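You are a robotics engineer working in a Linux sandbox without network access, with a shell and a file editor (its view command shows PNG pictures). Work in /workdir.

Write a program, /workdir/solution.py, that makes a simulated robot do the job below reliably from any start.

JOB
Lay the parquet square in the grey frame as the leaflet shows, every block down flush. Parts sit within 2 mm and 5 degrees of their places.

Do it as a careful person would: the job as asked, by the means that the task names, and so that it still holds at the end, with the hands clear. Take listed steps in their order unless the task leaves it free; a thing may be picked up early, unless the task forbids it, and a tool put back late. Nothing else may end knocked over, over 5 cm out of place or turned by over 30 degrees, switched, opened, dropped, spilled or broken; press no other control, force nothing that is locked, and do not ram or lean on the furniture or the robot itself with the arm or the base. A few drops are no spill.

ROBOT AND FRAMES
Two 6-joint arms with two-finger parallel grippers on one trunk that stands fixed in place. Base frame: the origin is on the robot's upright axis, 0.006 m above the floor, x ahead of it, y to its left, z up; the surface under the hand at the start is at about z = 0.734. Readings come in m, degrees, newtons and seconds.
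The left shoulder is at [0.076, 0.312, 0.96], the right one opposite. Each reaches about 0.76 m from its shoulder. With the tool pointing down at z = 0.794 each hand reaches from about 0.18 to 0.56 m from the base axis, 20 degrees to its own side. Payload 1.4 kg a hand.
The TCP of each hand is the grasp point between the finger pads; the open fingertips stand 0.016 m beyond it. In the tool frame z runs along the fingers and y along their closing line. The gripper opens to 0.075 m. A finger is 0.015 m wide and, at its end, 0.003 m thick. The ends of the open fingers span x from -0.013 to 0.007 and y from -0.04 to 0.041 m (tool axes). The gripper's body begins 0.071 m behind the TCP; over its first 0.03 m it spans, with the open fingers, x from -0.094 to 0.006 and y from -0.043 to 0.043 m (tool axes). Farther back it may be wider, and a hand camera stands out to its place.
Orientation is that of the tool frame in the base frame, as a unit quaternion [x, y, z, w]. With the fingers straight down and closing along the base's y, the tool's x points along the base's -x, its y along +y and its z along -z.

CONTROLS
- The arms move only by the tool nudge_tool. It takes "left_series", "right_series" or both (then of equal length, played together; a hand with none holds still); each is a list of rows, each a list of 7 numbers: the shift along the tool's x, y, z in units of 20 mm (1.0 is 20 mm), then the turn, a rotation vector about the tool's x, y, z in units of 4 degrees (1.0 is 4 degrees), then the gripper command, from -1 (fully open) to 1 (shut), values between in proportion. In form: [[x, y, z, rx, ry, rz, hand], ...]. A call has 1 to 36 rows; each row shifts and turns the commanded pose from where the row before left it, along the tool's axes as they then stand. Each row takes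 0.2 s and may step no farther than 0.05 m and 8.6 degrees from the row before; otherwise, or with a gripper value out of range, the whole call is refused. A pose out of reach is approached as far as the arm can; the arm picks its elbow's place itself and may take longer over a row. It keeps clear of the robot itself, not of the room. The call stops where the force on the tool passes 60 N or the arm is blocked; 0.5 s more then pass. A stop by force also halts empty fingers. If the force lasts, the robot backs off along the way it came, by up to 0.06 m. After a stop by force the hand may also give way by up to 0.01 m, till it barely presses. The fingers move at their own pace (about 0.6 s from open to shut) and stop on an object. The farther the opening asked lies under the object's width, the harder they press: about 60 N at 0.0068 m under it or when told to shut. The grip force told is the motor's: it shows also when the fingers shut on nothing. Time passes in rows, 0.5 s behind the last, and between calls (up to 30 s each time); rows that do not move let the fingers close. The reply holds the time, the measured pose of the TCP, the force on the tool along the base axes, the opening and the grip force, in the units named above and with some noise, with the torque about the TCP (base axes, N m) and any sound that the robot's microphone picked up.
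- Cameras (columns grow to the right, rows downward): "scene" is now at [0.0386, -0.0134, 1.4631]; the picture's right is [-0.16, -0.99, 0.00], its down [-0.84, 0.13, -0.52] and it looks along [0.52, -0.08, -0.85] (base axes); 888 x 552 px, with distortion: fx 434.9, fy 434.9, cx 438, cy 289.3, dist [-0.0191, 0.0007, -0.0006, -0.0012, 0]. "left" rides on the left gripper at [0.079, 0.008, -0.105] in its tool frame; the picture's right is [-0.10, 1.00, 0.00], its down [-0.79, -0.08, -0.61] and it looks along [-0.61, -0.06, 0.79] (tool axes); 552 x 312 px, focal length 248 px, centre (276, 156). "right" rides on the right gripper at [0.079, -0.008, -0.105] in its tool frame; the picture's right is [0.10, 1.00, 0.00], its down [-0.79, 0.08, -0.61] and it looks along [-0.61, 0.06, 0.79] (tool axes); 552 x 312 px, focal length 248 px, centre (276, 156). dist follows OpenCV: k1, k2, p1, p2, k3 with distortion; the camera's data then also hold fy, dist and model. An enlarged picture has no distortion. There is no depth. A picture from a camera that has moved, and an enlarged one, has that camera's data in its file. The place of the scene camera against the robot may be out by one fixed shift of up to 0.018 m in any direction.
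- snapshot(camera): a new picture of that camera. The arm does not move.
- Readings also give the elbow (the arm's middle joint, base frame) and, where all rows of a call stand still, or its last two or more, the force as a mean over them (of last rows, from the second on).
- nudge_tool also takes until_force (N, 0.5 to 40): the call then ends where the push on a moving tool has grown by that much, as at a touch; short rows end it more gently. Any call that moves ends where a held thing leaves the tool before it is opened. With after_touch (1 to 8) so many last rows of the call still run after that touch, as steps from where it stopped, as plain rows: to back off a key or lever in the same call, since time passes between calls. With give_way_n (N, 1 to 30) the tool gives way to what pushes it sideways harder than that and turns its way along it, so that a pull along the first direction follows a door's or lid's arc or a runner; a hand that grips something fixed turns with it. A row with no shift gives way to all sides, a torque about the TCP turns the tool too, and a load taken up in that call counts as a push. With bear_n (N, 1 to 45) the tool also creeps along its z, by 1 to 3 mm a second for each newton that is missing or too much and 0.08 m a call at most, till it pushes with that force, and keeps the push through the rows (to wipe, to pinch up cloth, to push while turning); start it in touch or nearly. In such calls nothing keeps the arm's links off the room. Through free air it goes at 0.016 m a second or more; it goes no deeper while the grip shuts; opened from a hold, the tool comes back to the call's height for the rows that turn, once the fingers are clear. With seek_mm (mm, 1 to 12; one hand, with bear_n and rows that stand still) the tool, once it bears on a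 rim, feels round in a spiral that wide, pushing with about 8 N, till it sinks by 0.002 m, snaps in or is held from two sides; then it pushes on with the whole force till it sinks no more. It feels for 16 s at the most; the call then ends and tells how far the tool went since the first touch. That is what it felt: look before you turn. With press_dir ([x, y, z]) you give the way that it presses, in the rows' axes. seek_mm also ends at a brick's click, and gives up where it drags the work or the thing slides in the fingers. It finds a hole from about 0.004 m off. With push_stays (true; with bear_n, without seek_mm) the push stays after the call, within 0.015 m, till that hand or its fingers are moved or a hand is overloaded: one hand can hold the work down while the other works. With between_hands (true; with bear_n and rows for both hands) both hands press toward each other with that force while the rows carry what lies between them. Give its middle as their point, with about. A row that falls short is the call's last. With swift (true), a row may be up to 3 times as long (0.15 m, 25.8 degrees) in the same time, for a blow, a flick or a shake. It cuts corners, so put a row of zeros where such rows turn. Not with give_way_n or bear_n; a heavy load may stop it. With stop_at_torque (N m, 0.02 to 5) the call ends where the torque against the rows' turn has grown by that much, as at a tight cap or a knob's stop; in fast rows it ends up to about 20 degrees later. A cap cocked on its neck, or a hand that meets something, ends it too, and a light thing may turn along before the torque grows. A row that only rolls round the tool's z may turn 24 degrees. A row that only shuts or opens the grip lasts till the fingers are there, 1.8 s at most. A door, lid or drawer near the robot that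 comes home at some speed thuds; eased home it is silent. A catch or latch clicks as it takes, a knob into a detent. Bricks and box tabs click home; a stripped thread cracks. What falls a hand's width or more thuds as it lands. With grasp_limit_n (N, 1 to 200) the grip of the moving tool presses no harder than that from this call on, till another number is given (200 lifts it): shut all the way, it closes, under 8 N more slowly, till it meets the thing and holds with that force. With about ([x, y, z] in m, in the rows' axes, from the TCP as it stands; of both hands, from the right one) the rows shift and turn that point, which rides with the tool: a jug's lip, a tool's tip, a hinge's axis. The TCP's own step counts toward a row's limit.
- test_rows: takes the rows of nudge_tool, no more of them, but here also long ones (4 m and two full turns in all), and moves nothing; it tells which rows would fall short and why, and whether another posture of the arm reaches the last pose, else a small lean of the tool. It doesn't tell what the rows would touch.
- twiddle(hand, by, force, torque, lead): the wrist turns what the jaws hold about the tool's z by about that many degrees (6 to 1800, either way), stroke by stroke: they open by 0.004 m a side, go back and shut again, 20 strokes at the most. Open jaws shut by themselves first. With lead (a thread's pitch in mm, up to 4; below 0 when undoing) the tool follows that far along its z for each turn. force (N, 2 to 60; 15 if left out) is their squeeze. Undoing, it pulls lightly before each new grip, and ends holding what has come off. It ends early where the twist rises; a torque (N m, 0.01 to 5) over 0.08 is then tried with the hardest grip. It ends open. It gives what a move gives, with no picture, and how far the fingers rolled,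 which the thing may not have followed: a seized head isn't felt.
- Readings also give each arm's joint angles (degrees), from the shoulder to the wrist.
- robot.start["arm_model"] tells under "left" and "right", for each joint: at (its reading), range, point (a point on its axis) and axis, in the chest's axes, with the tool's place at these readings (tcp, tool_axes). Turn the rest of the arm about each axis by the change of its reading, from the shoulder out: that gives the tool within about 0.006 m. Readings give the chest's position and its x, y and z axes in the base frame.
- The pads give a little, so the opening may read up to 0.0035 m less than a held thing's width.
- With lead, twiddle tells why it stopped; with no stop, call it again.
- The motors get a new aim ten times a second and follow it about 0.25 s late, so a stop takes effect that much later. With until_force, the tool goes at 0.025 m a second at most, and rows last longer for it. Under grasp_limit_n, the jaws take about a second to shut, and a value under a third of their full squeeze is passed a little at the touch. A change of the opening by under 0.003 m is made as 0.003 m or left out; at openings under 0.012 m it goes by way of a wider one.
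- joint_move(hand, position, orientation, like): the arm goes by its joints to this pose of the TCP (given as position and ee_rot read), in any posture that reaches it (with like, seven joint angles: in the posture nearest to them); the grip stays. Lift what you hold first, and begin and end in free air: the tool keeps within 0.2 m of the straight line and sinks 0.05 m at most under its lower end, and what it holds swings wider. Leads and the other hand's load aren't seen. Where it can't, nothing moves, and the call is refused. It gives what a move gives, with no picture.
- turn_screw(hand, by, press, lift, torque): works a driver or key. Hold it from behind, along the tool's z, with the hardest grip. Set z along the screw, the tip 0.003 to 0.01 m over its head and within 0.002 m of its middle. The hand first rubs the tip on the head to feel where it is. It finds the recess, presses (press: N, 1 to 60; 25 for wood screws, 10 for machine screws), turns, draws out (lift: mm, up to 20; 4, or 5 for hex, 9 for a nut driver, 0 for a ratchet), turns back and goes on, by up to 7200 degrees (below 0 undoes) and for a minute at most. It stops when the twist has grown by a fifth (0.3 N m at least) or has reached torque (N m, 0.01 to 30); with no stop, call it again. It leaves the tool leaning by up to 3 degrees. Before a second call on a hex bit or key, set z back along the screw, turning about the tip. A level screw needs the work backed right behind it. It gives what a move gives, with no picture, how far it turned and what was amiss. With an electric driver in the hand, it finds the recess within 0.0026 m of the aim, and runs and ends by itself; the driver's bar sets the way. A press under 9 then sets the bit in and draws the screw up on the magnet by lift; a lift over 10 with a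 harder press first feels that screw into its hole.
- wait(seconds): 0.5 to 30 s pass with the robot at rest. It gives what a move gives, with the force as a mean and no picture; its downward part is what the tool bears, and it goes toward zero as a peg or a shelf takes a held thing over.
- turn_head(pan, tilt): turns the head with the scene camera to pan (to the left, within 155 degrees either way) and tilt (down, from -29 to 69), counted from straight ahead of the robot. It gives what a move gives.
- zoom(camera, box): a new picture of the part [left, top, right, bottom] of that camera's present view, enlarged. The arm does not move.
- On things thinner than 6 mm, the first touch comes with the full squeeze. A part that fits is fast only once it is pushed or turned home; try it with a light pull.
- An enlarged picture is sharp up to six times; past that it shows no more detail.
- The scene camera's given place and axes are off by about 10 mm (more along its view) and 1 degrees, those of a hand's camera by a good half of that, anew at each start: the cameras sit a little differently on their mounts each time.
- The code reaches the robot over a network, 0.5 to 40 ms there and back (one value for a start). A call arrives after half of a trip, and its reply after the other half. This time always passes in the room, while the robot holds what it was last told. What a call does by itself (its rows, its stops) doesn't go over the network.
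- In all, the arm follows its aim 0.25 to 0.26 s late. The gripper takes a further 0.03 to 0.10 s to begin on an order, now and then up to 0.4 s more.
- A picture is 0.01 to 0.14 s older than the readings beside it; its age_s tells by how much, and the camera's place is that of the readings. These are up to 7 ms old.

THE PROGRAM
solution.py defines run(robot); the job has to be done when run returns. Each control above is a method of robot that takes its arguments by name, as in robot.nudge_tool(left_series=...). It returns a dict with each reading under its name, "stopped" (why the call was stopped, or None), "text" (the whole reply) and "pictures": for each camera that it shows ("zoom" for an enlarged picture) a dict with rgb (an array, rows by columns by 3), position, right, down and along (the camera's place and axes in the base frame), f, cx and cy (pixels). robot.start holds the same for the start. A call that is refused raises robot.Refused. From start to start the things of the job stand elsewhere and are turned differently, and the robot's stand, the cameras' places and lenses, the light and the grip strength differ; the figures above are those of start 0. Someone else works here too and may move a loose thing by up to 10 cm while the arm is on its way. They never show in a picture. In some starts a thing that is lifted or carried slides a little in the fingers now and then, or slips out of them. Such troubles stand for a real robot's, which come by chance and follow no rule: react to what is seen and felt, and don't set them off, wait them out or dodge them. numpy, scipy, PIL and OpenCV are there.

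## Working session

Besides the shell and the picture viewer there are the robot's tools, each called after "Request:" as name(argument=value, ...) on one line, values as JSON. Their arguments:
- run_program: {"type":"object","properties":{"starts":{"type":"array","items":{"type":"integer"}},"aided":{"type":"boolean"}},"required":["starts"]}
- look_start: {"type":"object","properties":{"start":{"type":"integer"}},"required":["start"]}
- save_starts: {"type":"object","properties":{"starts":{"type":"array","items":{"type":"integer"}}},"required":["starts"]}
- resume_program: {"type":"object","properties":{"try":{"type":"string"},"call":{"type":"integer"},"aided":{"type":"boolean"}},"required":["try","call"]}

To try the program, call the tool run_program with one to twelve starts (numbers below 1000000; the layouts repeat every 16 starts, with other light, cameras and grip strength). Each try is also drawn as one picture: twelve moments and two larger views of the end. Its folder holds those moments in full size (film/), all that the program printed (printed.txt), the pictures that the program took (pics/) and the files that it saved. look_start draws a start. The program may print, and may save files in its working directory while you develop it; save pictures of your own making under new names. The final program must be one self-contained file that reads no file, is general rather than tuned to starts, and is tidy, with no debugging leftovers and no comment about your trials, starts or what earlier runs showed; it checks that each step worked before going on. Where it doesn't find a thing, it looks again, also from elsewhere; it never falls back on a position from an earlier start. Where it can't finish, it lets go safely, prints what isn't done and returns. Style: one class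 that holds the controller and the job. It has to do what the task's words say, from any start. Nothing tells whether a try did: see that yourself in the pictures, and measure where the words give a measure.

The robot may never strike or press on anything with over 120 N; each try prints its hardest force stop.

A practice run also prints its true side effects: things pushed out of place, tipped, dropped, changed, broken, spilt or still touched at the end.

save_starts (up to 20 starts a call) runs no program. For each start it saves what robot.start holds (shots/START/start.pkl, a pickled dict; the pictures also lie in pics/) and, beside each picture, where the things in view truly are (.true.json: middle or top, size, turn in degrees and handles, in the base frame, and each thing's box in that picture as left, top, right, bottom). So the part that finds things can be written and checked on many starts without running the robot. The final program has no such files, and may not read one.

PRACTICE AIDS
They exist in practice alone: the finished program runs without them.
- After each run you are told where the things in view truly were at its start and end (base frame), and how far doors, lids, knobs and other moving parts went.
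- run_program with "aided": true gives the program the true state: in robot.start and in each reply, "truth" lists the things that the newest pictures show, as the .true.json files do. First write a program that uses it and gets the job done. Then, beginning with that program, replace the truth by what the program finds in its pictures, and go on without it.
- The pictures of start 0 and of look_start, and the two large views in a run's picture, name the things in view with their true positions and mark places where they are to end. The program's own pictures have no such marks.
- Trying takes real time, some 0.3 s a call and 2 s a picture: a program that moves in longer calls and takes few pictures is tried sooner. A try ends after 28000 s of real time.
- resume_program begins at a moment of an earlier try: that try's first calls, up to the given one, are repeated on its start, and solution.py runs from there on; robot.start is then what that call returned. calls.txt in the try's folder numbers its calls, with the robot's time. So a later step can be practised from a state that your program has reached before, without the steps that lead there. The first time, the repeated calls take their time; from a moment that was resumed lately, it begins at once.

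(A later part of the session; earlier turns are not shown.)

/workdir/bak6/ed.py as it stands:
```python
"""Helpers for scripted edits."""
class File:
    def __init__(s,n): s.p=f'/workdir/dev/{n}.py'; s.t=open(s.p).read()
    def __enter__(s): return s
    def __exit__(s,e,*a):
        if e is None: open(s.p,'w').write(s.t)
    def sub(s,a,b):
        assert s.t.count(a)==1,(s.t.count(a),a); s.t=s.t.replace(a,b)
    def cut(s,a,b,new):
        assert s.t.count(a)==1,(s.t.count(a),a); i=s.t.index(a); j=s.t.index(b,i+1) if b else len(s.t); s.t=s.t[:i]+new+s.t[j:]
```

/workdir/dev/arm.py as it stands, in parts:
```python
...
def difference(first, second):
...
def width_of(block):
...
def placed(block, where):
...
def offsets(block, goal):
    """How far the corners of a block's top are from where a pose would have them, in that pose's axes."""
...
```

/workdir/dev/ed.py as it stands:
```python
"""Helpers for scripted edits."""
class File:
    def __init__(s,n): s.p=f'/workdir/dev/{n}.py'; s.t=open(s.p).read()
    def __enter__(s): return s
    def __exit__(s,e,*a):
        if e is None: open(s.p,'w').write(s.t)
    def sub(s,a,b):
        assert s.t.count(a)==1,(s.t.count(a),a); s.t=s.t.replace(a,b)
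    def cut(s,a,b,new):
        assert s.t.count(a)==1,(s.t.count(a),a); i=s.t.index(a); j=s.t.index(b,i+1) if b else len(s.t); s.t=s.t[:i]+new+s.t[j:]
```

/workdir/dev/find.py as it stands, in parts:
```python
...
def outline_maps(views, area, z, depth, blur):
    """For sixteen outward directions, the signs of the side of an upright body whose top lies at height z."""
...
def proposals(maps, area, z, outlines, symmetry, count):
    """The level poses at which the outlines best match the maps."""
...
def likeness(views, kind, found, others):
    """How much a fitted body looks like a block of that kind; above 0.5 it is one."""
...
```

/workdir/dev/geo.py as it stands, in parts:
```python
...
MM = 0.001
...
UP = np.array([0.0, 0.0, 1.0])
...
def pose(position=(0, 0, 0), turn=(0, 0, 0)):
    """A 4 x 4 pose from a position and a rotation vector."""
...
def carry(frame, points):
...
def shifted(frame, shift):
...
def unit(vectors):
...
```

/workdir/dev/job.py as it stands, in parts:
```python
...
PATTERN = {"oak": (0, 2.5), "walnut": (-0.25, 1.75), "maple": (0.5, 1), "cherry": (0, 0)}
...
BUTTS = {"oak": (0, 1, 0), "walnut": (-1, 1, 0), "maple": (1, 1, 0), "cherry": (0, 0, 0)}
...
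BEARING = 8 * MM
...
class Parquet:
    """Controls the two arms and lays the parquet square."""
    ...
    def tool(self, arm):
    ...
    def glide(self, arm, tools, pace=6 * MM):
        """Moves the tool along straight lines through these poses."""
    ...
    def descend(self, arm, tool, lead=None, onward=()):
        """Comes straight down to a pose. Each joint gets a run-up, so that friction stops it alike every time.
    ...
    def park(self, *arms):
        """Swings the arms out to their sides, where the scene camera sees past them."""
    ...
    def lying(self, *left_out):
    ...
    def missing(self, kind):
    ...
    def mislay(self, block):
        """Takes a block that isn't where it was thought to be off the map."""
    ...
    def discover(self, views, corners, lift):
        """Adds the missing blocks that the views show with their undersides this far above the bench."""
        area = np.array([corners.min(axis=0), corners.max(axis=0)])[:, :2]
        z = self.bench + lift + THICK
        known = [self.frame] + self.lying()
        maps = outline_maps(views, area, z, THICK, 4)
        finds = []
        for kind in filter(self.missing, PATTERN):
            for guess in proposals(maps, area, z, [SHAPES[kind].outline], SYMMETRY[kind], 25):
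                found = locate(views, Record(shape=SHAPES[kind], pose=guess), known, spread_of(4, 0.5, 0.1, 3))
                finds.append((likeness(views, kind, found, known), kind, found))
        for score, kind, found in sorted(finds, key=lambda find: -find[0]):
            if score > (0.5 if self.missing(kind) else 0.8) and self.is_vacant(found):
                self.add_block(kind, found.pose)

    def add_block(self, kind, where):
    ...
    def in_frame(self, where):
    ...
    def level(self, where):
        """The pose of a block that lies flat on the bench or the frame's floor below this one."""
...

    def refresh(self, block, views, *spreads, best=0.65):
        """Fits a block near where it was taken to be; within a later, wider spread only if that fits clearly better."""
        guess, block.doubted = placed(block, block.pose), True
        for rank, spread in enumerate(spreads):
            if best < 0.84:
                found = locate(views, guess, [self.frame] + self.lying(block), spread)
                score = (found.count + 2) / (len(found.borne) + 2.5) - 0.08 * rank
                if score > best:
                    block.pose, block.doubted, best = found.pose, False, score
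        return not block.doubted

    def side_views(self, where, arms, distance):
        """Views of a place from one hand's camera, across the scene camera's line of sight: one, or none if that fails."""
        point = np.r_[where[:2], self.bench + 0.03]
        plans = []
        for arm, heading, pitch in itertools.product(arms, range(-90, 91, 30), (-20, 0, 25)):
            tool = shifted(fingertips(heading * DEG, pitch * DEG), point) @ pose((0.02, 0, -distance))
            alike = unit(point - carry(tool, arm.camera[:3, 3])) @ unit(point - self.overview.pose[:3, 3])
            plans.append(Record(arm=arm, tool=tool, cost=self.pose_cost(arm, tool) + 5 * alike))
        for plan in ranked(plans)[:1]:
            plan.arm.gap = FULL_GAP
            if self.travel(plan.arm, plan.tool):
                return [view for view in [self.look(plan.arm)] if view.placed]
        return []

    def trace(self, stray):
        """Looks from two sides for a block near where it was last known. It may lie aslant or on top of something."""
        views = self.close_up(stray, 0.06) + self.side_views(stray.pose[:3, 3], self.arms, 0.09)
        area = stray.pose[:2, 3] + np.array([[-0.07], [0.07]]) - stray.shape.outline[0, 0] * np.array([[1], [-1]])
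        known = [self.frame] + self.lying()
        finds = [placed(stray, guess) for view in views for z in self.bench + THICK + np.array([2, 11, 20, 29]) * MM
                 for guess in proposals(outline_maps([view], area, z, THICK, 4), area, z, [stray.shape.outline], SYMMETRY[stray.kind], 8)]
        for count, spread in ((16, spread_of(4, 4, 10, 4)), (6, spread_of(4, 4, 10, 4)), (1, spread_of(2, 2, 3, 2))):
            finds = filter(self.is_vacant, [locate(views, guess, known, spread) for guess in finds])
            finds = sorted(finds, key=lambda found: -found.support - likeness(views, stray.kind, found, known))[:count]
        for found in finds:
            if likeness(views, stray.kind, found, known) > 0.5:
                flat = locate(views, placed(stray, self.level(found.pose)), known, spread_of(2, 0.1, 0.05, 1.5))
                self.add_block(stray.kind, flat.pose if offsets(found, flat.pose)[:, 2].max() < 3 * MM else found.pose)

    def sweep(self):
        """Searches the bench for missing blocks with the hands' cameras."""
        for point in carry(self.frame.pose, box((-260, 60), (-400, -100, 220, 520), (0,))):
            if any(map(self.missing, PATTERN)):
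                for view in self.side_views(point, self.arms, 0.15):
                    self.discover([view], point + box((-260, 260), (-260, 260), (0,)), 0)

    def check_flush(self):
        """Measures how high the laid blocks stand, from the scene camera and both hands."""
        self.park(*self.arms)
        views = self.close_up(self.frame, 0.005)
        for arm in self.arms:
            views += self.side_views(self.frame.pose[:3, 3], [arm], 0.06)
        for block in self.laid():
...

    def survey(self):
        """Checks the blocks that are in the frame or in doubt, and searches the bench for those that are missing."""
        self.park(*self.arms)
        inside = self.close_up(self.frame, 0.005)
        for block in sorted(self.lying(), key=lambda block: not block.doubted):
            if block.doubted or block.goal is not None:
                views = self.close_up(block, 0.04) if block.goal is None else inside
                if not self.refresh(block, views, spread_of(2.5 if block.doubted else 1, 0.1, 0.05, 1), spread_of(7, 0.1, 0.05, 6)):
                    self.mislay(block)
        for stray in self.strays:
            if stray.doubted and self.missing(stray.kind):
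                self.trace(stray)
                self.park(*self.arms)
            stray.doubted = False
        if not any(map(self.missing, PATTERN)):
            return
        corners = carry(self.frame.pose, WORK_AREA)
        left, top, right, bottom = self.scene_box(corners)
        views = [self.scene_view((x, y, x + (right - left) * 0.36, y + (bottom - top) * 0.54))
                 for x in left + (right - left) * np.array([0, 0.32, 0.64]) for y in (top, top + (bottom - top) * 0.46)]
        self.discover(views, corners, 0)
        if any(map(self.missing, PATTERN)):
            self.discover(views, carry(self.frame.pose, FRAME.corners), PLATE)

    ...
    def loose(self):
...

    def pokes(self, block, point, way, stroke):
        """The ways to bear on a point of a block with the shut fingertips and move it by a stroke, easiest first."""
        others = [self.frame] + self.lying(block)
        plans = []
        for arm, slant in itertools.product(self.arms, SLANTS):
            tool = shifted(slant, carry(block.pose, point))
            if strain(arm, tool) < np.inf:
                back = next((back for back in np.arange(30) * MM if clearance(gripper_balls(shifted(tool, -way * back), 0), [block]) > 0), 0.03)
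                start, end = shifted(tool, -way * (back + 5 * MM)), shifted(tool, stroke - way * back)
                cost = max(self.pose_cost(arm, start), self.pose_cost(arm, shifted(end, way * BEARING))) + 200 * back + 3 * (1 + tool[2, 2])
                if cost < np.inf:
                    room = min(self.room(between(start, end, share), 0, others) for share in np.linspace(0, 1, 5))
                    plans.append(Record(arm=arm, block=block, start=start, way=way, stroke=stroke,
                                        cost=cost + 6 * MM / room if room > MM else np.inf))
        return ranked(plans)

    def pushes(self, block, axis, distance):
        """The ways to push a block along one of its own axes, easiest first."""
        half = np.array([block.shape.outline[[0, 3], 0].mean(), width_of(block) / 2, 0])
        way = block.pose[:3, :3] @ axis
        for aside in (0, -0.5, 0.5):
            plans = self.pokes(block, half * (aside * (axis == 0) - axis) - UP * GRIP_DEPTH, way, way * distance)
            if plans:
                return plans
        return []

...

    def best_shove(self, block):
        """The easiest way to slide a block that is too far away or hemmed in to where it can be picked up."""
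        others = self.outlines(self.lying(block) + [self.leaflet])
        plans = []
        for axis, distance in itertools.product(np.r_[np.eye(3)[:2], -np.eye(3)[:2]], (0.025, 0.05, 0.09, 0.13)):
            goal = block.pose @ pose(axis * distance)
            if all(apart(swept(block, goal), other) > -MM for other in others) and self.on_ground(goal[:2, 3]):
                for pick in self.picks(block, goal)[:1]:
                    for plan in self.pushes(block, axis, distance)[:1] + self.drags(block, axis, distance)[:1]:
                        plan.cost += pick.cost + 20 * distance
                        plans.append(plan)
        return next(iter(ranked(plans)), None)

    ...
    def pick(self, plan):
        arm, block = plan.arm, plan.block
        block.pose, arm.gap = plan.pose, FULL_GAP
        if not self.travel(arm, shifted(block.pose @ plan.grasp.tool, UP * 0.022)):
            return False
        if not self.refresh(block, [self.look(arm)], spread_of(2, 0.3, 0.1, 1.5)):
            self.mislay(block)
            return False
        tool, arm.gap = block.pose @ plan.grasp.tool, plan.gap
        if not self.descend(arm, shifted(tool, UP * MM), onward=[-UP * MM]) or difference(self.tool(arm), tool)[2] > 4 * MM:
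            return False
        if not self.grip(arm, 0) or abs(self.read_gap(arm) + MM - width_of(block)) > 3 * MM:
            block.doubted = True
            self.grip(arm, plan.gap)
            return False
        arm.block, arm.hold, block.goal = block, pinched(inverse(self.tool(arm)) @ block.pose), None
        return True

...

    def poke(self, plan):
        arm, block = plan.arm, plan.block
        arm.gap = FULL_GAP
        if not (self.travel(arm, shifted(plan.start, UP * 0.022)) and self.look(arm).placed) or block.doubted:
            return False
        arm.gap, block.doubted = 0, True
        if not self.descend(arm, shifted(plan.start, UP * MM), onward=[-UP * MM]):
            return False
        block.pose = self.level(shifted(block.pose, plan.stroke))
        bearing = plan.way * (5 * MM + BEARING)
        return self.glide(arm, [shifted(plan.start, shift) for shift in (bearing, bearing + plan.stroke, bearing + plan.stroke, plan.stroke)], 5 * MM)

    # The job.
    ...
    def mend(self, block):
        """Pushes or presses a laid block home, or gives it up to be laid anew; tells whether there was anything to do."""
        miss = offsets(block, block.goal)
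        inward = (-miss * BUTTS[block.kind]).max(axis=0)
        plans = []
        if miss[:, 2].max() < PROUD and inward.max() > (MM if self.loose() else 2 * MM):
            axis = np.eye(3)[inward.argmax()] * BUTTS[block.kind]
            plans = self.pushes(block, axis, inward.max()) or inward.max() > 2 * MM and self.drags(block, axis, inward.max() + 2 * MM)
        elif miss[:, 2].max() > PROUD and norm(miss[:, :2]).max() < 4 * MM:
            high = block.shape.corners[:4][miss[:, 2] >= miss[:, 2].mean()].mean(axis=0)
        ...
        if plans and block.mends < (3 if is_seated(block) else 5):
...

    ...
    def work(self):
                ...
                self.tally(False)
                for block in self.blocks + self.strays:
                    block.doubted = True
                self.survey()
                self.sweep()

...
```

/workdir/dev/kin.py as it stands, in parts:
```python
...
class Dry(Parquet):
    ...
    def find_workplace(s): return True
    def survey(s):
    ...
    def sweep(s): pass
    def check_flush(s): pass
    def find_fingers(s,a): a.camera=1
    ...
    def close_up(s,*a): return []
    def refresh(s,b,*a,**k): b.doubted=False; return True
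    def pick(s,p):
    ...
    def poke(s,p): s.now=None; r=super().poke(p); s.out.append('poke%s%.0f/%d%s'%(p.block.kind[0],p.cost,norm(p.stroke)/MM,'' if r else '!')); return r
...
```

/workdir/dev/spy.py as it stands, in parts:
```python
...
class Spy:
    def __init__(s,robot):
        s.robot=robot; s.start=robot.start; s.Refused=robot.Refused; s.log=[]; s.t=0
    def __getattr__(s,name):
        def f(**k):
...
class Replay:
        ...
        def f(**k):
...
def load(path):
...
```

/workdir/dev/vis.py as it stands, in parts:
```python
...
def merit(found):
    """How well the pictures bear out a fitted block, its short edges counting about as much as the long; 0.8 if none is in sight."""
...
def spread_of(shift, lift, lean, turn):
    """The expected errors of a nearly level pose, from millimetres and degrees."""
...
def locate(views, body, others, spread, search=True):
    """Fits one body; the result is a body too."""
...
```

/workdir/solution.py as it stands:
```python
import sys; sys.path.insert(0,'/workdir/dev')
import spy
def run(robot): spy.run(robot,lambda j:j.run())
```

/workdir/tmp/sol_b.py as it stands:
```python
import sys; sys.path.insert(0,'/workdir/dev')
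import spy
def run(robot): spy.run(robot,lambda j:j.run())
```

```bash
cd /workdir && awk '$1>=233 && $1<=256' runs/023_start25/trace.txt | cut -c1-190; echo; awk '$1>=259 && $1<=284' runs/023_start17/trace.txt | cut -c1-190; echo;  awk '$1>=486 && $1<=497' runs/023_start17/trace.txt | cut -c1-190
```

```text
 233   recheck walnut True 1.00 n59 moved [ 0.3  0.2 -0.  -0.   0.   0.6] slot[ 1.1  0.9 -0.  -0.   0.  -0. ]
 233 relay walnut<250.2 418.6 7.3 y106.3 t0.0>
 233   pick {arm=left block=walnut<250.2 418.6 7.3 y106.3 t0.0> pose=<250.2 418.6 7.3 y106.3 t0.0> grasp=g[19,180,12,25] cost=5.944 gap=0.0327}
 233     travel left <238.7 434.6 35.9 y101.3 t27.1>
 235       drive 44 miss [ 0.1 -1.1  3.   0.4 -0.   0. ] F [-1. -1.  0.] gap 74.9 
 236     look left sup 0.96 n46 [ 5.98 -5.63  2.11  0.05 -0.77 -0.86]
 236     refresh walnut True 0.83 n40 moved [ 0.2 -0.2  0.  -0.  -0.   0.2] 
 237     drive 13 miss [ 0.3  1.   6.7 -0.5 -0.2  0.1] F [-2. -2.  4.] gap 32.4 
 237   -> pick False
 237 relay walnut<250.4 418.9 7.3 y106.5 t0.0>
 237   pick {arm=left block=walnut<250.4 418.9 7.3 y106.5 t0.0> pose=<250.4 418.9 7.3 y106.5 t0.0> grasp=g[2,180,12,25] cost=6.088 gap=0.0327}
 237     travel left <243.5 418.8 36.0 y101.4 t27.1>
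 238       drive 18 miss [ 0.3  0.9  1.  -0.2  0.   0.1] F [1. 0. 0.] gap 75.0 
 239     look left sup 0.92 n47 [ 0.55 -0.6  -0.66 -0.09 -0.04 -0.01]
 239     refresh walnut True 0.78 n40 moved [ 0.2 -0.1  0.1 -0.  -0.   0.1] 
 240     drive 13 miss [ 0.3 -0.5  5.6  0.  -0.   0.1] F [-4. -1.  4.] gap 32.3 
 240   -> pick False
 240 relay walnut<250.4 419.1 7.4 y106.6 t0.0>
 240   pick {arm=left block=walnut<250.4 419.1 7.4 y106.6 t0.0> pose=<250.4 419.1 7.4 y-73.4 t0.0> grasp=g[-19,0,12,25] cost=5.789 gap=0.0327}
 240     travel left <238.8 435.0 36.1 y101.5 t27.1>
 241       drive 18 miss [ 0.2 -1.6  1.   0.3 -0.2 -0.1] F [-1. -1.  1.] gap 75.0 
 242     look left sup 0.96 n46 [-0.34  0.89 -1.05 -0.    0.05  0.12]
 242     refresh walnut True 0.83 n40 moved [ 0.1  0.1  0.1  0.   0.  -0.1] 
 243     drive 13 miss [ 0.4  0.8  4.7 -0.6  0.2  0.2] F [-1. -1.  6.] gap 32.5 
 243   -> pick False
 243 relay walnut<250.5 419.0 7.5 y-73.5 t0.0>
 243   pick {arm=left block=walnut<250.5 419.0 7.5 y-73.5 t0.0> pose=<250.5 419.0 7.5 y106.5 t0.0> grasp=g[2,180,12,25] cost=5.836 gap=0.0327}
 243     travel left <243.7 418.9 36.1 y101.5 t27.1>
 244       drive 18 miss [-0.6  1.5 -2.3 -0.2  0.2  0. ] F [-1.  0.  1.] gap 75.0 
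 245     look left sup 0.92 n47 [ 0.88 -1.03 -0.01 -0.08 -0.11 -0.04]
 245     refresh walnut True 0.80 n41 moved [ 0.2 -0.   0.1 -0.  -0.  -0.1] 
 246     drive 13 miss [ 0.9 -0.9  4.7  0.1 -0.4  0. ] F [ 0. -0.  2.] gap 32.7 
 246   -> pick False
 246 relay walnut<250.5 419.2 7.6 y106.4 t0.0>
 246   pick {arm=left block=walnut<250.5 419.2 7.6 y106.4 t0.0> pose=<250.5 419.2 7.6 y106.4 t0.0> grasp=g[2,180,12,25] cost=5.879 gap=0.0327}
 246     travel left <243.6 419.1 36.2 y101.4 t27.1>
 247       drive 18 miss [-0.6 -0.9 -1.3 -0.5  0.4 -0. ] F [-2. -1.  1.] gap 75.0 
 248     look left sup 0.96 n47 [ 0.25 -0.03 -0.6   0.   -0.02 -0.04]
 248     refresh walnut True 0.88 n43 moved [ 0.1 -0.1  0.1  0.  -0.   0. ] 
 249     drive 13 miss [ 0.4 -1.   3.8  0.2 -0.3  0.1] F [-3. -1.  5.] gap 33.1 
 250     drive 2 miss [ 4.9 -0.3  6.   0.7 -1.4 -0.1] F [ 1. -0.  1.] gap 17.8 
 250   put {arm=left block=walnut<250.6 419.3 7.6 y106.5 t0.0> pose=<12.8 513.5 7.2 y178.0 t0.0> grasp={} cost=0.06798 gap=0.0327}
 250     travel left <12.9 513.5 45.0 y178.0 t11.9>
 251       drive 29 miss [-0.  -0.8 -1.4  0.1 -0.2 -0. ] F [-1. -0.  0.] gap 17.6 
 252     look left sup 1.00 n9 [-2.19  1.4   0.32  0.02  0.24  0.34]
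 253     refresh walnut True 0.35/0.90 n92 moved [ 5.8  0.2 10.   0.4 -0.   0.4] 
 254     drive 16 miss [ 0.4 -0.   1.2  0.2 -0.2  0. ] F [-1.  0.  2.] gap 17.6 
 254     release left <12.8 513.5 7.2 y178.0 t0.0> 0.0327
 255       drive 2 miss [ 0.  -0.7 -1.7  0.1 -0.2 -0. ] F [-1. -1.  0.] gap 19.6 
 256       drive 2 miss [ 0.  -0.7 -1.8  0.1 -0.2 -0. ] F [-1. -0.  0.] gap 32.6 

 259   recheck walnut True 1.00 n45 moved [ 0.2 -0.7 -0.   0.   0.  -1.2] slot[ 1.3  0.7 -0.   0.   0.   0.1]
 259   recheck walnut True 0.73/0.73 n32 moved [-0.  -0.1 -0.  -0.   0.   0. ] slot[-0.7  1.7  0.  -0.   0.  -0.8]
 259 relay walnut<170.7 456.2 7.1 y142.9 t0.0>
 259   pick {arm=left block=walnut<170.7 456.2 7.1 y142.9 t0.0> pose=<170.7 456.2 7.1 y142.9 t0.0> grasp=g[41,180,33,12] cost=4.491 gap=0.0327}
 259     travel left <136.2 478.6 37.1 y135.0 t35.0>
 261       drive 50 miss [ 0.7 -1.6  3.8 -0.1 -0.4  0.1] F [-1. -1.  0.] gap 75.0 
 262     look left sup 0.72 n54 [-0.24  6.52  2.39  0.01 -0.15 -0.26]
 262     refresh walnut False 0.52 n17 moved [0. 0. 0. 0. 0. 0.] 
 262   -> pick False
 262 survey
 264   drive 43 miss [ 1.2 -0.1  0.4 -0.  -0.1 -0.2] F [-0.  1.  1.] gap 75.0 
 265   recheck walnut True 0.77/0.77 n33 moved [ 0.  0.  0. -0.  0.  0.] slot[-0.7  1.8  0.  -0.   0.  -0.8]
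 265   trace walnut<170.7 456.2 7.1 y142.9 t0.0>
 266     add_block walnut <216.6 409.8 7.2 y142.6 t0.0>
 266 relay walnut<190.8 262.3 7.2 y177.6 t0.0>
 266   poke {arm=left block=walnut<190.8 262.3 7.2 y177.6 t0.0> start=<178.6 266.4 24.5 y72.8 t54.2> way=[-0. -0. -1.] stroke=[-0.09  0.01  0.  ] cost=5.546}
 266     travel left <178.6 266.4 46.5 y72.8 t54.2>
 268       drive 57 miss [ 1.5 -1.9  5.7 -0.2 -0.4  0.1] F [-1.  1.  2.] gap 75.0 
 269     look left sup 1.00 n46 [-3.22 -5.4  -0.32 -0.22  0.33 -0.09]
 270     drive 13 miss [-2.   0.1 -4.5  0.3  0.6 -0.4] F [-3. -0.  1.] gap 0.0 
 271     drive 26 miss [ 2.1  1.6 -4.1  0.1 -0.8 -0.1] F [ 2. -1. -2.] gap 0.0 
 271 survey
 273   drive 47 miss [-0.4  1.5  0.5  0.3  1.5 -0.3] F [ 0.  1. -0.] gap 0.0 
 275   recheck walnut True 0.59/0.79 n79 moved [-24.2  -1.6   0.   -0.   -0.    0.3] 
 275   recheck walnut True 0.77/0.74 n31 moved [ 0. -0.  0. -0.  0. -0.] slot[-0.7  1.8  0.  -0.   0.  -0.8]
 275 relay walnut<125.1 266.7 7.2 y177.9 t0.0>
 275   pick {arm=left block=walnut<125.1 266.7 7.2 y177.9 t0.0> pose=<125.1 266.7 7.2 y177.9 t0.0> grasp=g[41,180,33,0] cost=2.484 gap=0.0327}
 275     travel left <84.1 268.2 37.4 y177.9 t33.0>
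 277       drive 53 miss [-2.1  3.3 -7.1  0.3  0.5 -0.3] F [-1.  0.  2.] gap 75.0 
 278     look left sup 0.90 n100 [ 0.55  0.2  -0.63 -0.   -0.09  0.19]
 278     refresh walnut True 1.00 n42 moved [-12.1  -0.1   0.3   0.   -0.   -0.1] 
 279     drive 13 miss [ 0.1 -0.6  0.7  0.   0.1  0.2] F [-1.  0.  1.] gap 33.1 
 280     drive 2 miss [ 0.4  0.  -0.4  0.2  0.2  0.2] F [-3.  2. -0.] gap 17.8 
 280   put {arm=left block=walnut<137.2 266.4 7.5 y177.8 t0.1> pose=<-177.7 -35.5 7.2 y80.3 t0.0> grasp={} cost=0.01916 gap=0.0327}
 280     travel left <-170.8 4.6 39.1 y80.3 t32.8>
 282       drive 34 miss [ 0.4  1.  -0.9  0.6 -0.1  0.2] F [ 1. -1.  0.] gap 17.5 
 283     look left sup 0.98 n104 [-1.06  0.06 -0.76  0.01 -0.02  0.03]
 284     refresh walnut True 0.86 n62 moved [-1.7 -0.2  0.6  2.9  0.1  0.2] 

 486   recheck maple True 1.00 n36 moved [-0.6  0.5  0.  -0.  -0.   0.7] slot[-0.1  0.8  0.  -0.  -0.   0.5]
 486   recheck walnut True 1.00 n44 moved [-0.1 -1.4 -0.  -0.  -0.  -1. ] slot[ 0.1  0.5 -0.  -0.1 -0.   0. ]
 486   recheck walnut True 1.00 n33 moved [ 0.1  0.5  0.  -0.  -0.   1.1] slot[-0.6  2.1  0.  -0.1  0.  -0.1]
 486 relay cherry<101.4 193.5 7.2 y71.3 t0.0>
 486   pick {arm=right block=cherry<101.4 193.5 7.2 y71.3 t0.0> pose=<101.4 193.5 7.2 y71.3 t0.0> grasp=g[-7,0,33,-12] cost=4.051 gap=0.0517}
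 486     travel right <96.2 187.4 37.1 y-101.0 t34.9>
 488       drive 54 miss [ 1.1 -1.1  3.  -0.  -0.4 -0. ] F [ 0. -0.  1.] gap 75.0 
 489     look right sup 1.00 n44 [ 0.59  0.25  0.57  0.03 -0.09 -0.03]
 489     refresh cherry True 1.00 n25 moved [ 0.6  0.  -0.1  0.   0.  -0.7] 
 490     drive 13 miss [-0.3  0.5 -1.6  0.2 -0.1  0.1] F [2. 2. 0.] gap 52.0 
 491     drive 2 miss [-0.5  0.9 -3.   0.  -0.1 -0.1] F [-4. -2.  1.] gap 38.9 
 491   put {arm=right block=cherry<101.6 194.0 7.0 y70.6 t0.0> pose=<-60.9 -375.3 7.2 y-41.4 t0.0> grasp={} cost=0.007143 gap=0.0517}
 491     travel right <-66.1 -370.7 36.3 y138.6 t33.0>
 493       drive 44 miss [-0.4  2.  -4.3  0.1  0.3  0.2] F [ 1. -0.  1.] gap 38.9 
 494     look right sup 0.00 n0 [-0.36  0.09 -0.23  0.02  0.07  0.07]
 495     refresh cherry True 0.42/0.78 n35 moved [ 0.9 -1.4 -1.2  8.8  5.2 -2.8] 
 496     drive 16 miss [0.1 0.4 1.9 0.2 0.  0.1] F [-1. -0.  2.] gap 38.9 
 496     release right <-60.9 -375.3 7.2 y-41.4 t0.0> 0.0517
 497       drive 2 miss [ 0.5  0.8 -0.4  0.2  0.1 -0.1] F [-1. -0.  1.] gap 38.5 
```

```bash
cd /workdir/dev && python3 - <<'E'
from ed import File
with File('job') as f:
    f.sub("""            for guess in proposals(maps, area, z, [SHAPES[kind].outline], SYMMETRY[kind], 25):
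                found = locate(views, Record(shape=SHAPES[kind], pose=guess), known, spread_of(4, 0.5, 0.1, 3))
""","""            for guess, search in itertools.product(proposals(maps, area, z, [SHAPES[kind].outline], SYMMETRY[kind], 25), (False, True)):
                found = locate(views, Record(shape=SHAPES[kind], pose=guess), known, spread_of(4, 0.5, 0.1, 3), search)
""")
    f.cut("    def refresh(","    def side_views(",'''    def refresh(self, block, views, *spreads, best=0.65):
        """Fits a block near where it was taken to be; farther off, or within a second spread, only if that fits clearly better."""
        guess, block.doubted = placed(block, block.pose), True
        for spread, handicap in zip(spreads[:1] + spreads, (0, 0.02, 0.08)):
            if best < 0.92:
                found = locate(views, guess, [self.frame] + self.lying(block), spread, search=handicap > 0)
                if merit(found) - handicap > best:
                    block.pose, block.doubted, best = found.pose, False, merit(found) - handicap
        return not block.doubted

''')
    f.cut("    def trace(","    def check_flush(",'''    def trace(self, stray):
        """Looks from two sides for a block near where it was last known. It may lie aslant or on top of something."""
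        views = self.close_up(stray, 0.06) + self.side_views(stray.pose[:3, 3], self.arms, 0.09)
        area = stray.pose[:2, 3] + np.array([[-1], [1]]) * (0.07 + stray.shape.outline[0, 0])
        known = [self.frame] + self.lying()
        guesses = [shifted(stray.pose, UP * lift * MM) for lift in (0, 6, 12, 18)]
        for view, z in itertools.product(views, self.bench + THICK + np.array([2, 11, 20, 29]) * MM):
            guesses += proposals(outline_maps([view], area, z, THICK, 4), area, z, [stray.shape.outline], SYMMETRY[stray.kind], 8)
        finds = [placed(stray, guess) for guess in guesses]
        for count, spread in ((16, spread_of(4, 4, 10, 4)), (6, spread_of(4, 4, 10, 4)), (1, spread_of(2, 2, 3, 2))):
            finds = [max((locate(views, guess, known, spread, search) for search in (False, True)), key=merit) for guess in finds]
            finds = sorted(filter(self.is_vacant, finds), key=lambda found: -merit(found) - likeness(views, stray.kind, found, known))[:count]
        for found in finds:
            if likeness(views, stray.kind, found, known) > 0.5:
                flat = locate(views, placed(stray, self.level(found.pose)), known, spread_of(2, 0.1, 0.05, 1.5), False)
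                self.add_block(stray.kind, flat.pose if offsets(found, flat.pose)[:, 2].max() < 3 * MM else found.pose)

    def sweep(self):
        """Searches the bench for missing blocks with the hands' cameras, and checks what they find from above."""
        for point in carry(self.frame.pose, box((-260, 60), (-400, -100, 220, 520), (0,))):
            count = len(self.blocks)
            if any(map(self.missing, PATTERN)):
                for view in self.side_views(point, self.arms, 0.15):
                    self.discover([view], point + box((-260, 260), (-260, 260), (0,)), 0)
            if len(self.blocks) > count:
                self.survey(*self.blocks[count:])

''')
    f.sub('''    def survey(self):
        """Checks the blocks that are in the frame or in doubt, and searches the bench for those that are missing."""
        self.park(*self.arms)
''','''    def survey(self, *suspects):
        """Checks the blocks that are in the frame or in doubt, and searches the bench for those that are missing."""
        for block in suspects:
            block.doubted = True
        self.park(*self.arms)
''')
    f.sub("spread_of(7, 0.1, 0.05, 6)):\n                    self.mislay","spread_of(7, 0.1, 0.05, 6), best=0.75):\n                    self.mislay")
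    f.sub('''                for block in self.blocks + self.strays:
                    block.doubted = True
                self.survey()
''','''                for block in self.loose():
                    if self.in_frame(block.pose):
                        self.mislay(block)
                self.survey(*self.blocks, *self.strays)
''')
    f.sub("def pokes(self, block, point, way, stroke):","def pokes(self, block, point, way, stroke, lead=5 * MM):")
    f.sub("-way * (back + 5 * MM))","-way * (back + lead))")
    f.sub("start=start, way=way, stroke=stroke,","start=start, way=way, lead=lead, stroke=stroke,")
    f.cut("    def pushes(","    def best_shove(",'''    def pushes(self, block, axis, stroke):
        """The ways to move a block by a stroke, pushing it along one of its own axes, easiest first."""
        half = np.array([block.shape.outline[[0, 3], 0].mean(), width_of(block) / 2, 0])
        for (depth, lead), aside in itertools.product(((GRIP_DEPTH, 5 * MM), (5 * MM, 2 * MM)), (0, -0.5, 0.5)):
            plans = self.pokes(block, half * (aside * (axis == 0) - axis) - UP * depth, block.pose[:3, :3] @ axis, stroke, lead)
            if plans:
                return plans
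        return []

    def drags(self, block, stroke):
        """The ways to move a block by a stroke, bearing on its top, easiest first."""
        spare = block.shape.outline[3, 0] - 0.015
        for along in (0, -0.5, 0.5, -1, 1):
            plans = self.pokes(block, (along * spare, 0, 0), -UP, stroke)
            if plans:
                return plans
        return []

''')
    f.sub("""            goal = block.pose @ pose(axis * distance)
""","""            stroke = block.pose[:3, :3] @ axis * distance
            goal = shifted(block.pose, stroke)
""")
    f.sub("self.pushes(block, axis, distance)[:1] + self.drags(block, axis, distance)[:1]","self.pushes(block, axis, stroke)[:1] + self.drags(block, stroke)[:1]")
    f.sub("""            plans = self.pushes(block, axis, inward.max()) or inward.max() > 2 * MM and self.drags(block, axis, inward.max() + 2 * MM)
""","""            aside = np.clip(np.multiply(BUTTS[block.kind], MM) - miss.mean(axis=0), -0.1 * inward.max(), 0.1 * inward.max())
            stroke = block.goal[:3, :2] @ np.where(axis, axis * inward.max(), aside)[:2]
            plans = self.pushes(block, axis, stroke) or inward.max() > 2 * MM and self.drags(block, stroke)
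""")
    f.sub("""        bearing = plan.way * (5 * MM + BEARING)
        return self.glide(arm, [shifted(plan.start, shift) for shift in (bearing, bearing + plan.stroke, bearing + plan.stroke, plan.stroke)], 5 * MM)
""","""        bearing = plan.way * (plan.lead + BEARING)
        end = bearing + plan.stroke + BEARING * np.cross(plan.way, np.cross(unit(plan.stroke), plan.way))
        return self.glide(arm, [shifted(plan.start, shift) for shift in (bearing, end, end, plan.stroke)], 5 * MM)
""")
    f.sub('''    def poke(self, plan):
''','''    def poke(self, plan):
        """Bears on a block and moves it. The joints are soft, so the hand aims past where the block is to end."""
''')
    f.sub("""        if not self.descend(arm, shifted(tool, UP * MM), onward=[-UP * MM]) or difference(self.tool(arm), tool)[2] > 4 * MM:
            return False
""","""        if not self.descend(arm, shifted(tool, UP * MM), onward=[-UP * MM]):
            return False
        if difference(self.tool(arm), tool)[2] > (4 + min(self.setbacks, 3)) * MM:
            return False
""")
E
grep -n "def unit" -A3 geo.py; cat kin.py; cat ../tmp/sol_drop.py ../tmp/sol_bias.py
```

```text
67:def unit(vectors):
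68-    return vectors / np.maximum(norm(vectors), 1e-12)[..., None]
69-
70-
"""Kinematic dry run of the planner on the true layouts (no physics, no vision)."""
import sys,time,os; sys.path.insert(0,'/workdir/dev')
from job import *
import pickle,data
def layouts():
    p='/workdir/tmp/layouts.pkl'
    if os.path.exists(p): return pickle.load(open(p,'rb'))
    F=pickle.load(open('/workdir/tmp/frames.pkl','rb')); A=pickle.load(open('/workdir/tmp/align.pkl','rb')); L={}
    for s in range(16):
        D=data.load(s); w=make_view(data.wide(D)); G=flat_pose(*F[s][:3,3],yaw_of(F[s])); w.pose=G@inverse(F[s])@w.pose
        lf=find_leaflet(w,Record(shape=FRAME,pose=G))
        L[s]=dict(frame=A[s]@G,leaflet=A[s]@lf.pose,blocks=[(t['name'].split()[0],t['centre'],t['yaw']) for t in D['truth'] if t['name'].split()[0] in SHAPES])
        for f in __import__('glob').glob(f'/workdir/runs/00[57]_start{s}/log.pkl'): pass
    pickle.dump(L,open(p,'wb')); return L
class Dry(Parquet):
    def __init__(s,L,seed):
        s.q={h:PARKED*(SIDE[h],1,1,1,1,1) for h in SIDE}
        super().__init__(Record(start=None,Refused=KeyError)); r=np.random.default_rng(seed); s.out=[]
        X=pose((*r.normal(size=2)*.005*(seed>0),r.uniform(-.01,.01)*(seed>0)))
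        s.frame=Record(shape=FRAME,pose=X@L['frame']); s.leaflet=Record(shape=LEAFLET,pose=X@L['leaflet']); s.bench=s.frame.pose[2,3]-PLATE
        for k,c,y in L['blocks']: s.add_block(k,flat_pose(*(X[:2,3]+c[:2]),s.bench+THICK,y*DEG+np.pi))
        for a in s.arms: a.errors[0]=r.normal(size=6)*2*DEG*(seed>0); a.parked=True
    def read_joints(s,h): return s.q[h]
    def read_gap(s,a): return width_of(s.now) if a.gap==0 and s.now else a.gap
    now=None
    def drive(s,a,path):
        if any(q is None for q in path): s.out.append('UNREACH'); return False
        if a.block:
            P=np.array([(true_tool(a.hand,a.errors,q)@a.hold)[:3,3] for q in [a.plan]+path]); s.edge=min(s.edge,min(cv2.pointPolygonTest(s.ground.astype(np.float32),tuple(p[:2]),True) for p in P)); s.fast=max(s.fast,norm(np.diff(P,axis=0)).max())
        s.jump=max(s.jump,np.abs(np.diff([a.plan]+path,axis=0)).max())
        a.plan=s.q[a.hand]=path[-1]; return True
    edge=1; fast=0; jump=0
    def find_workplace(s): return True
    def survey(s):
        for b in s.blocks: b.doubted=False
    def sweep(s): pass
    def check_flush(s): pass
    def find_fingers(s,a): a.camera=1
    def look(s,a): return Record(placed=True)
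    def close_up(s,*a): return []
    def refresh(s,b,*a,**k): b.doubted=False; return True
    def pick(s,p):
        s.now=p.block; r=super().pick(p); s.out.append('%s%s%.0f%s'%(p.block.kind[0].upper(),p.arm.hand[0],p.cost,'' if r else '!')); return r
    def lay(s,p): r=super().lay(p); s.out[-1]+='>%.0f%s%s'%(p.cost,'s%d'%(p.short/MM) if p.short else '','' if r else '!'); return r
    def put(s,p): r=super().put(p); s.out[-1]+='>put%s%.0f%s'%('(%d,%d,%d)'%(*(inverse(s.frame.pose)@p.pose)[:2,3]/MM,yaw_of(p.pose)/DEG) if p.block.kind=='oak' else '',p.cost,'' if r else '!'); return r
    def poke(s,p): s.now=None; r=super().poke(p); s.out.append('poke%s%.0f/%d%s'%(p.block.kind[0],p.cost,norm(p.stroke)/MM,'' if r else '!')); return r
if __name__=='__main__':
    L=layouts(); seed=int(sys.argv[1])
    for k in map(int,sys.argv[2:]):
        t=time.time(); j=Dry(L[k],seed*(k+1)); n=len(j.blocks); j.work(); print(k,n,j.unfinished(),'%.0fs edge%.0f fast%.0f jump%.0f'%(time.time()-t,j.edge/MM,j.fast/MM,j.jump/DEG),' '.join(j.out[:30]),flush=True)
import sys,os,re; sys.path.insert(0,'/workdir/dev')
import spy,job,numpy as np
start=int(re.search(r'start(\d+)',os.getcwd()).group(1)); rnd=np.random.default_rng(start); DROPS=[8]
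d0=job.Parquet.drive
def drive(self,arm,path):
    if arm.block and len(path)>20 and DROPS[0] and rnd.random()<.4:
        DROPS[0]-=1; k=int(rnd.uniform(.45,1)*(len(path)-10))
        if not d0(self,arm,path[:k]): return False
        spy.say('!!DROP',arm.block.kind)
        b,arm.block=arm.block,None; arm.gap=job.FULL_GAP; d0(self,arm,path[k:k+3]); arm.gap=0; arm.block=b
        return d0(self,arm,[arm.plan]*3)
    return d0(self,arm,path)
if start in DROPPING: job.Parquet.drive=drive
def run(robot): spy.run(robot,lambda j:j.run())
import sys,os,re; sys.path.insert(0,'/workdir/dev')
import spy,job,numpy as np
start=int(re.search(r'start(\d+)',os.getcwd()).group(1)); rnd=np.random.default_rng(start); B={}
e0=job.Parquet.entry; l0=job.Parquet.lay
def lay(self,plan):
    a=rnd.uniform(0,6.28); B[0]=np.array([np.cos(a),np.sin(a),0])*.0025; return l0(self,plan)
def entry(self,block,target,play): return job.shifted(e0(self,block,target,play),B[0])
if start in BIASED: job.Parquet.entry=entry; job.Parquet.lay=lay
def run(robot): spy.run(robot,lambda j:j.run())
```

```bash
cd /workdir && sed -i 's/    def survey(s):/    def survey(s,*a):/' dev/kin.py && sed -i "s/s.robot=robot; s.start=robot.start; /s.robot=robot; s.start=robot.start if 'scene' in robot.start['pictures'] else robot.snapshot(camera='scene'); /" dev/spy.py && (python3 dev/kin.py 1 0 3 4 & python3 dev/kin.py 2 1 9 11; wait) | cut -c1-330; cp tmp/sol_b.py solution.py; sed -n 262,266p runs/023_start19/calls.txt | cut -c1-100
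```

```text
0 13 {} 5s edge19 fast36 jump7 Or0>7s108 pokeo2/107 Ol0>1 Or0>0 Or0>1 Wl0>8s84 pokew2/83 Wl2>1 Wl0>5 Wl0>1 Ml0>2 Ml0>9s36 pokem2/35 Ml0>2 Ml0>2 Cl0>2
3 13 {} 12s edge9 fast35 jump7 Or0>0 Or0>0 Or0>1 Or0>0 Wl0>8s108 pokew2/107 Wl0>2 Wl0>2 Wl0>put0 Wr0>0 Mr0>0 Ml4>4 Mr0>0 Ml0>put0 Mr0>0 Cl4>put0 Cr0>0
1 13 {} 19s edge11 fast37 jump7 Or0>3 Or0>0 Or0>0 Or0>0 pokew5/89 Wl2>put0 Wr0>0 Wl0>5 Wl2>put0 Wr0>0 Wl5>put0 Wr0>0 Mr0>0 Mr1>0 Ml0>put0 Mr0>0 Ml0>put0 Mr0>0 Cr4>put0 Cr0>0
4 13 {} 7s edge19 fast37 jump7 Or0>6s84 pokeo2/83 Or0>put(-179,135,-85)0 Ol0>1 Or0>0 Or1>1 Wl0>8s84 pokew2/83 Wl0>1 Wr0>1 Wl0>1 Ml0>2 Mr1>2 Mr0>0 Ml0>1 Cl0>3
9 13 {} 13s edge13 fast34 jump7 Or0>3 Or0>put(-36,-12,-51)0 Ol0>0 Or0>0 Or0>0 Wl0>0 Wl0>0 Wl0>0 Wl5>put0 Wl0>0 Ml0>0 Ml0>0 Ml3>2 Mr4>put0 Mr0>0 Cl0>0
11 13 {} 13s edge-5 fast37 jump7 Or0>7s120 pokeo2/119 Or1>put(-183,3,-85)0 Ol0>2 Or0>1 Or0>1 Wl1>11s108 pokew2/107 Wl0>2 Wl0>put0 Wr0>1 Wl0>3 Ml1>put0 pokem4/89 Ml2>put0 Mr0>4 Mr0>2 Ml0>4 Ml0>put0 Mr0>0 Cr0>1
262 571.6 s nudge_tool
263 572.9 s nudge_tool
264 580.3 s nudge_tool
265 580.3 s zoom
266 581.5 s zoom
```

Request:
resume_program(try="023_start19", call=264)

```text
start 19: the program crashed; ended at 580 s after 1 calls; force stops 0; side effects: none; picture: runs/024_start19/film.png
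truly, at the start (base frame, m): oak border middle [0.366, -0.355, 0.758], turned 169.0 degrees; oak border middle [0.407, -0.446, 0.758], turned -3.0 degrees; oak border middle [0.42, -0.512, 0.758], turned -8.0 degrees; oak border middle [0.312, -0.564, 0.758], turned -9.0 degrees; walnut strip middle [0.48, 0.103, 0.758], turned 156.0 degrees; walnut strip middle [0.644, 0.218, 0.758], turned 136.0 degrees; walnut strip middle [0.495, 0.176, 0.758], turned -2.0 degrees; walnut strip middle [0.416, 0.277, 0.758], turned 0.0 degrees; maple block middle [0.314, 0.008, 0.758], turned -164.0 degrees; maple block middle [0.334, 0.088, 0.758], turned -15.0 degrees; maple block middle [0.338, 0.364, 0.758], turned 4.0 degrees; maple block middle [0.344, 0.216, 0.758], turned -14.0 degrees; cherry square middle [0.604, 0.01, 0.758], turned 115.0 degrees; blue tray middle [0.491, 0.539, 0.761], turned -101.0 degrees; stripped gear middle [0.371, 0.624, 0.752], turned -67.0 degrees
truly, at the end (base frame, m): oak border middle [0.448, -0.085, 0.77], turned 173.0 degrees; oak border middle [0.531, -0.192, 0.77], turned 83.0 degrees; oak border middle [0.424, -0.275, 0.77], turned -7.0 degrees; oak border middle [0.341, -0.168, 0.77], turned -97.0 degrees; walnut strip middle [0.503, -0.183, 0.77], turned 83.0 degrees; walnut strip middle [0.44, -0.247, 0.781], turned -7.0 degrees; walnut strip middle [0.368, -0.18, 0.77], turned -97.0 degrees; walnut strip middle [0.435, -0.112, 0.77], turned -7.0 degrees; maple block middle [0.314, 0.008, 0.758], turned -164.0 degrees; maple block middle [0.334, 0.088, 0.758], turned -15.0 degrees; maple block middle [0.338, 0.364, 0.758], turned 4.0 degrees; maple block middle [0.344, 0.216, 0.758], turned -14.0 degrees; cherry square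 middle [0.604, 0.01, 0.758], turned 115.0 degrees; stripped gear middle [0.371, 0.624, 0.752], turned -67.0 degrees
Traceback (most recent call last):
  File "/workdir/dev/spy.py", line 112, in run
    S.job=job.Parquet(S.spy); body(S.job)
          ~~~~~~~~~~~^^^^^^^
  File "/workdir/dev/job.py", line 27, in __init__
    self.arms = [self.new_arm(hand) for hand in SIDE]
                 ~~~~~~~~~~~~^^^^^^
  File "/workdir/dev/job.py", line 37, in new_arm
    joints = self.read_joints(hand)
  File "/workdir/dev/job.py", line 48, in read_joints
    joints = arm_joints(hand, self.read_tool(hand))
                              ~~~~~~~~~~~~~~^^^^^^
  File "/workdir/dev/job.py", line 43, in read_tool
    tool = pose(self.reading[hand + "_position"])
                ~~~~~~~~~~~~^^^^^^^^^^^^^^^^^^^^
KeyError: 'left_position'

Traceback (most recent call last):
  File "solution.py", line 3, in run
    def run(robot): spy.run(robot,lambda j:j.run())
                    ~~~~~~~^^^^^^^^^^^^^^^^^^^^^^^^
  File "/workdir/dev/spy.py", line 117, in run
    say('final',' '.join(b.kind[0]+'(%.1f %.1f)'%tuple(job.offsets(b,b.goal).mean(0)[:2]/MM) for b in sorted(S.job.laid(),key=lambda b:b.kind)))
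                                                                                                             ^^^^^^^^^^
AttributeError: 'NoneType' object has no attribute 'laid'
```

```bash
cd /workdir && sed -i "s/else robot.snapshot(camera='scene'); /else dict(robot.start,pictures=robot.snapshot(camera='scene')['pictures']); /" dev/spy.py
```

```text
(no output)
```

Request:
resume_program(try="023_start19", call=264)

```text
start 19: the program ran to its end; ended at 589 s after 12 calls; force stops 0; side effects: none; picture: runs/025_start19/film.png
truly, at the start (base frame, m): oak border middle [0.366, -0.355, 0.758], turned 169.0 degrees; oak border middle [0.407, -0.446, 0.758], turned -3.0 degrees; oak border middle [0.42, -0.512, 0.758], turned -8.0 degrees; oak border middle [0.312, -0.564, 0.758], turned -9.0 degrees; walnut strip middle [0.48, 0.103, 0.758], turned 156.0 degrees; walnut strip middle [0.644, 0.218, 0.758], turned 136.0 degrees; walnut strip middle [0.495, 0.176, 0.758], turned -2.0 degrees; walnut strip middle [0.416, 0.277, 0.758], turned 0.0 degrees; maple block middle [0.314, 0.008, 0.758], turned -164.0 degrees; maple block middle [0.334, 0.088, 0.758], turned -15.0 degrees; maple block middle [0.338, 0.364, 0.758], turned 4.0 degrees; maple block middle [0.344, 0.216, 0.758], turned -14.0 degrees; cherry square middle [0.604, 0.01, 0.758], turned 115.0 degrees; blue tray middle [0.491, 0.539, 0.761], turned -101.0 degrees; stripped gear middle [0.371, 0.624, 0.752], turned -67.0 degrees
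truly, at the end (base frame, m): oak border middle [0.448, -0.085, 0.77], turned 173.0 degrees; oak border middle [0.531, -0.192, 0.77], turned 83.0 degrees; oak border middle [0.424, -0.275, 0.77], turned -7.0 degrees; oak border middle [0.341, -0.168, 0.77], turned -97.0 degrees; walnut strip middle [0.503, -0.183, 0.77], turned 83.0 degrees; walnut strip middle [0.44, -0.247, 0.781], turned -7.0 degrees; walnut strip middle [0.368, -0.18, 0.77], turned -97.0 degrees; walnut strip middle [0.435, -0.112, 0.77], turned -7.0 degrees; maple block middle [0.314, 0.008, 0.758], turned -164.0 degrees; maple block middle [0.334, 0.088, 0.758], turned -15.0 degrees; maple block middle [0.338, 0.364, 0.758], turned 4.0 degrees; maple block middle [0.344, 0.216, 0.758], turned -14.0 degrees; cherry square middle [0.604, 0.01, 0.758], turned 115.0 degrees; stripped gear middle [0.371, 0.624, 0.752], turned -67.0 degrees
Not done; still to be laid: 4 oak, 4 walnut, 4 maple, 1 cherry.
```

```bash
cd /workdir && python3 dev/brief.py runs/025_start19 | cut -c1-300; grep add_block runs/025_start19/trace.txt | head -20
```

```text
== runs/025_start19
11 ->  
real 12 s, robot 9 s 
final 
```

```bash
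cd /workdir/dev && python3 - <<'E'
from ed import File
with File('job') as f:
    f.sub('''    def work(self):
        self.park(*self.arms)
        if not self.find_workplace():
            return
''','''    def prepare(self):
        """Maps the bench and learns how the arms err; tells whether that worked."""
        self.park(*self.arms)
        if not self.find_workplace():
            return False
''')
    f.sub('''            return
        self.sweep()
        idle = 0
''','''            return False
        self.sweep()
        return True

    def work(self):
        idle = 0
''')
    f.sub('''            self.work()
''','''            if self.prepare():
                self.work()
''')
E
sed -i 's/j.work();/j.prepare(); j.work();/' kin.py; sed -i 's/j.work()/j.prepare()/' ../tmp/d2.py
cd .. && cat > tmp/state.py <<'E'
"""python3 tmp/state.py RUN CALL CODEDIR: replays a log and pickles the job's state"""
import sys,pickle; sys.path.insert(0,sys.argv[3])
import spy,job
r=spy.Replay(sys.argv[1]); r.all=r.all[:int(sys.argv[2])]; j=job.Parquet(r)
try: j.run()
except EOFError as e: print(e)
d=dict(vars(j)); del d['robot']; pickle.dump(d,open('/workdir/tmp/state.pkl','wb'))
E
cat > tmp/sol_r.py <<'E'
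import sys,pickle; sys.path.insert(0,'/workdir/dev')
import spy,job
def body(j):
    d=pickle.load(open('/workdir/tmp/state.pkl','rb')); del d['reading']; vars(j).update(d)
    j.frame.shape=job.FRAME
    for b in j.blocks: b.shape=job.SHAPES[b.kind]
    j.prepare=lambda:True; j.run()
def run(robot): spy.run(robot,body)
E
python3 tmp/state.py runs/023_start19 264 /workdir/bak6 && cp tmp/sol_r.py solution.py
```

```text
replay ends at 264
```

Request:
resume_program(try="023_start19", call=264)

```text
start 19: the program ran to its end; ended at 1847 s after 416 calls; force stops 0; side effects: none; picture: runs/026_start19/film.png
truly, at the start (base frame, m): oak border middle [0.366, -0.355, 0.758], turned 169.0 degrees; oak border middle [0.407, -0.446, 0.758], turned -3.0 degrees; oak border middle [0.42, -0.512, 0.758], turned -8.0 degrees; oak border middle [0.312, -0.564, 0.758], turned -9.0 degrees; walnut strip middle [0.48, 0.103, 0.758], turned 156.0 degrees; walnut strip middle [0.644, 0.218, 0.758], turned 136.0 degrees; walnut strip middle [0.495, 0.176, 0.758], turned -2.0 degrees; walnut strip middle [0.416, 0.277, 0.758], turned 0.0 degrees; maple block middle [0.314, 0.008, 0.758], turned -164.0 degrees; maple block middle [0.334, 0.088, 0.758], turned -15.0 degrees; maple block middle [0.338, 0.364, 0.758], turned 4.0 degrees; maple block middle [0.344, 0.216, 0.758], turned -14.0 degrees; cherry square middle [0.604, 0.01, 0.758], turned 115.0 degrees; blue tray middle [0.491, 0.539, 0.761], turned -101.0 degrees; stripped gear middle [0.371, 0.624, 0.752], turned -67.0 degrees
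truly, at the end (base frame, m): oak border middle [0.448, -0.085, 0.77], turned 173.0 degrees; oak border middle [0.531, -0.192, 0.77], turned 83.0 degrees; oak border middle [0.425, -0.275, 0.77], turned -7.0 degrees; oak border middle [0.341, -0.168, 0.77], turned -97.0 degrees; walnut strip middle [0.504, -0.178, 0.77], turned 83.0 degrees; walnut strip middle [0.438, -0.248, 0.77], turned -7.0 degrees; walnut strip middle [0.368, -0.182, 0.77], turned -97.0 degrees; walnut strip middle [0.435, -0.112, 0.77], turned -7.0 degrees; maple block middle [0.461, -0.144, 0.77], turned 173.0 degrees; maple block middle [0.413, -0.216, 0.77], turned 173.0 degrees; maple block middle [0.472, -0.205, 0.77], turned -97.0 degrees; maple block middle [0.4, -0.155, 0.77], turned -97.0 degrees; cherry square middle [0.437, -0.18, 0.77], turned 83.0 degrees; stripped gear middle [0.371, 0.624, 0.752], turned -67.0 degrees
The parquet square is laid.
```

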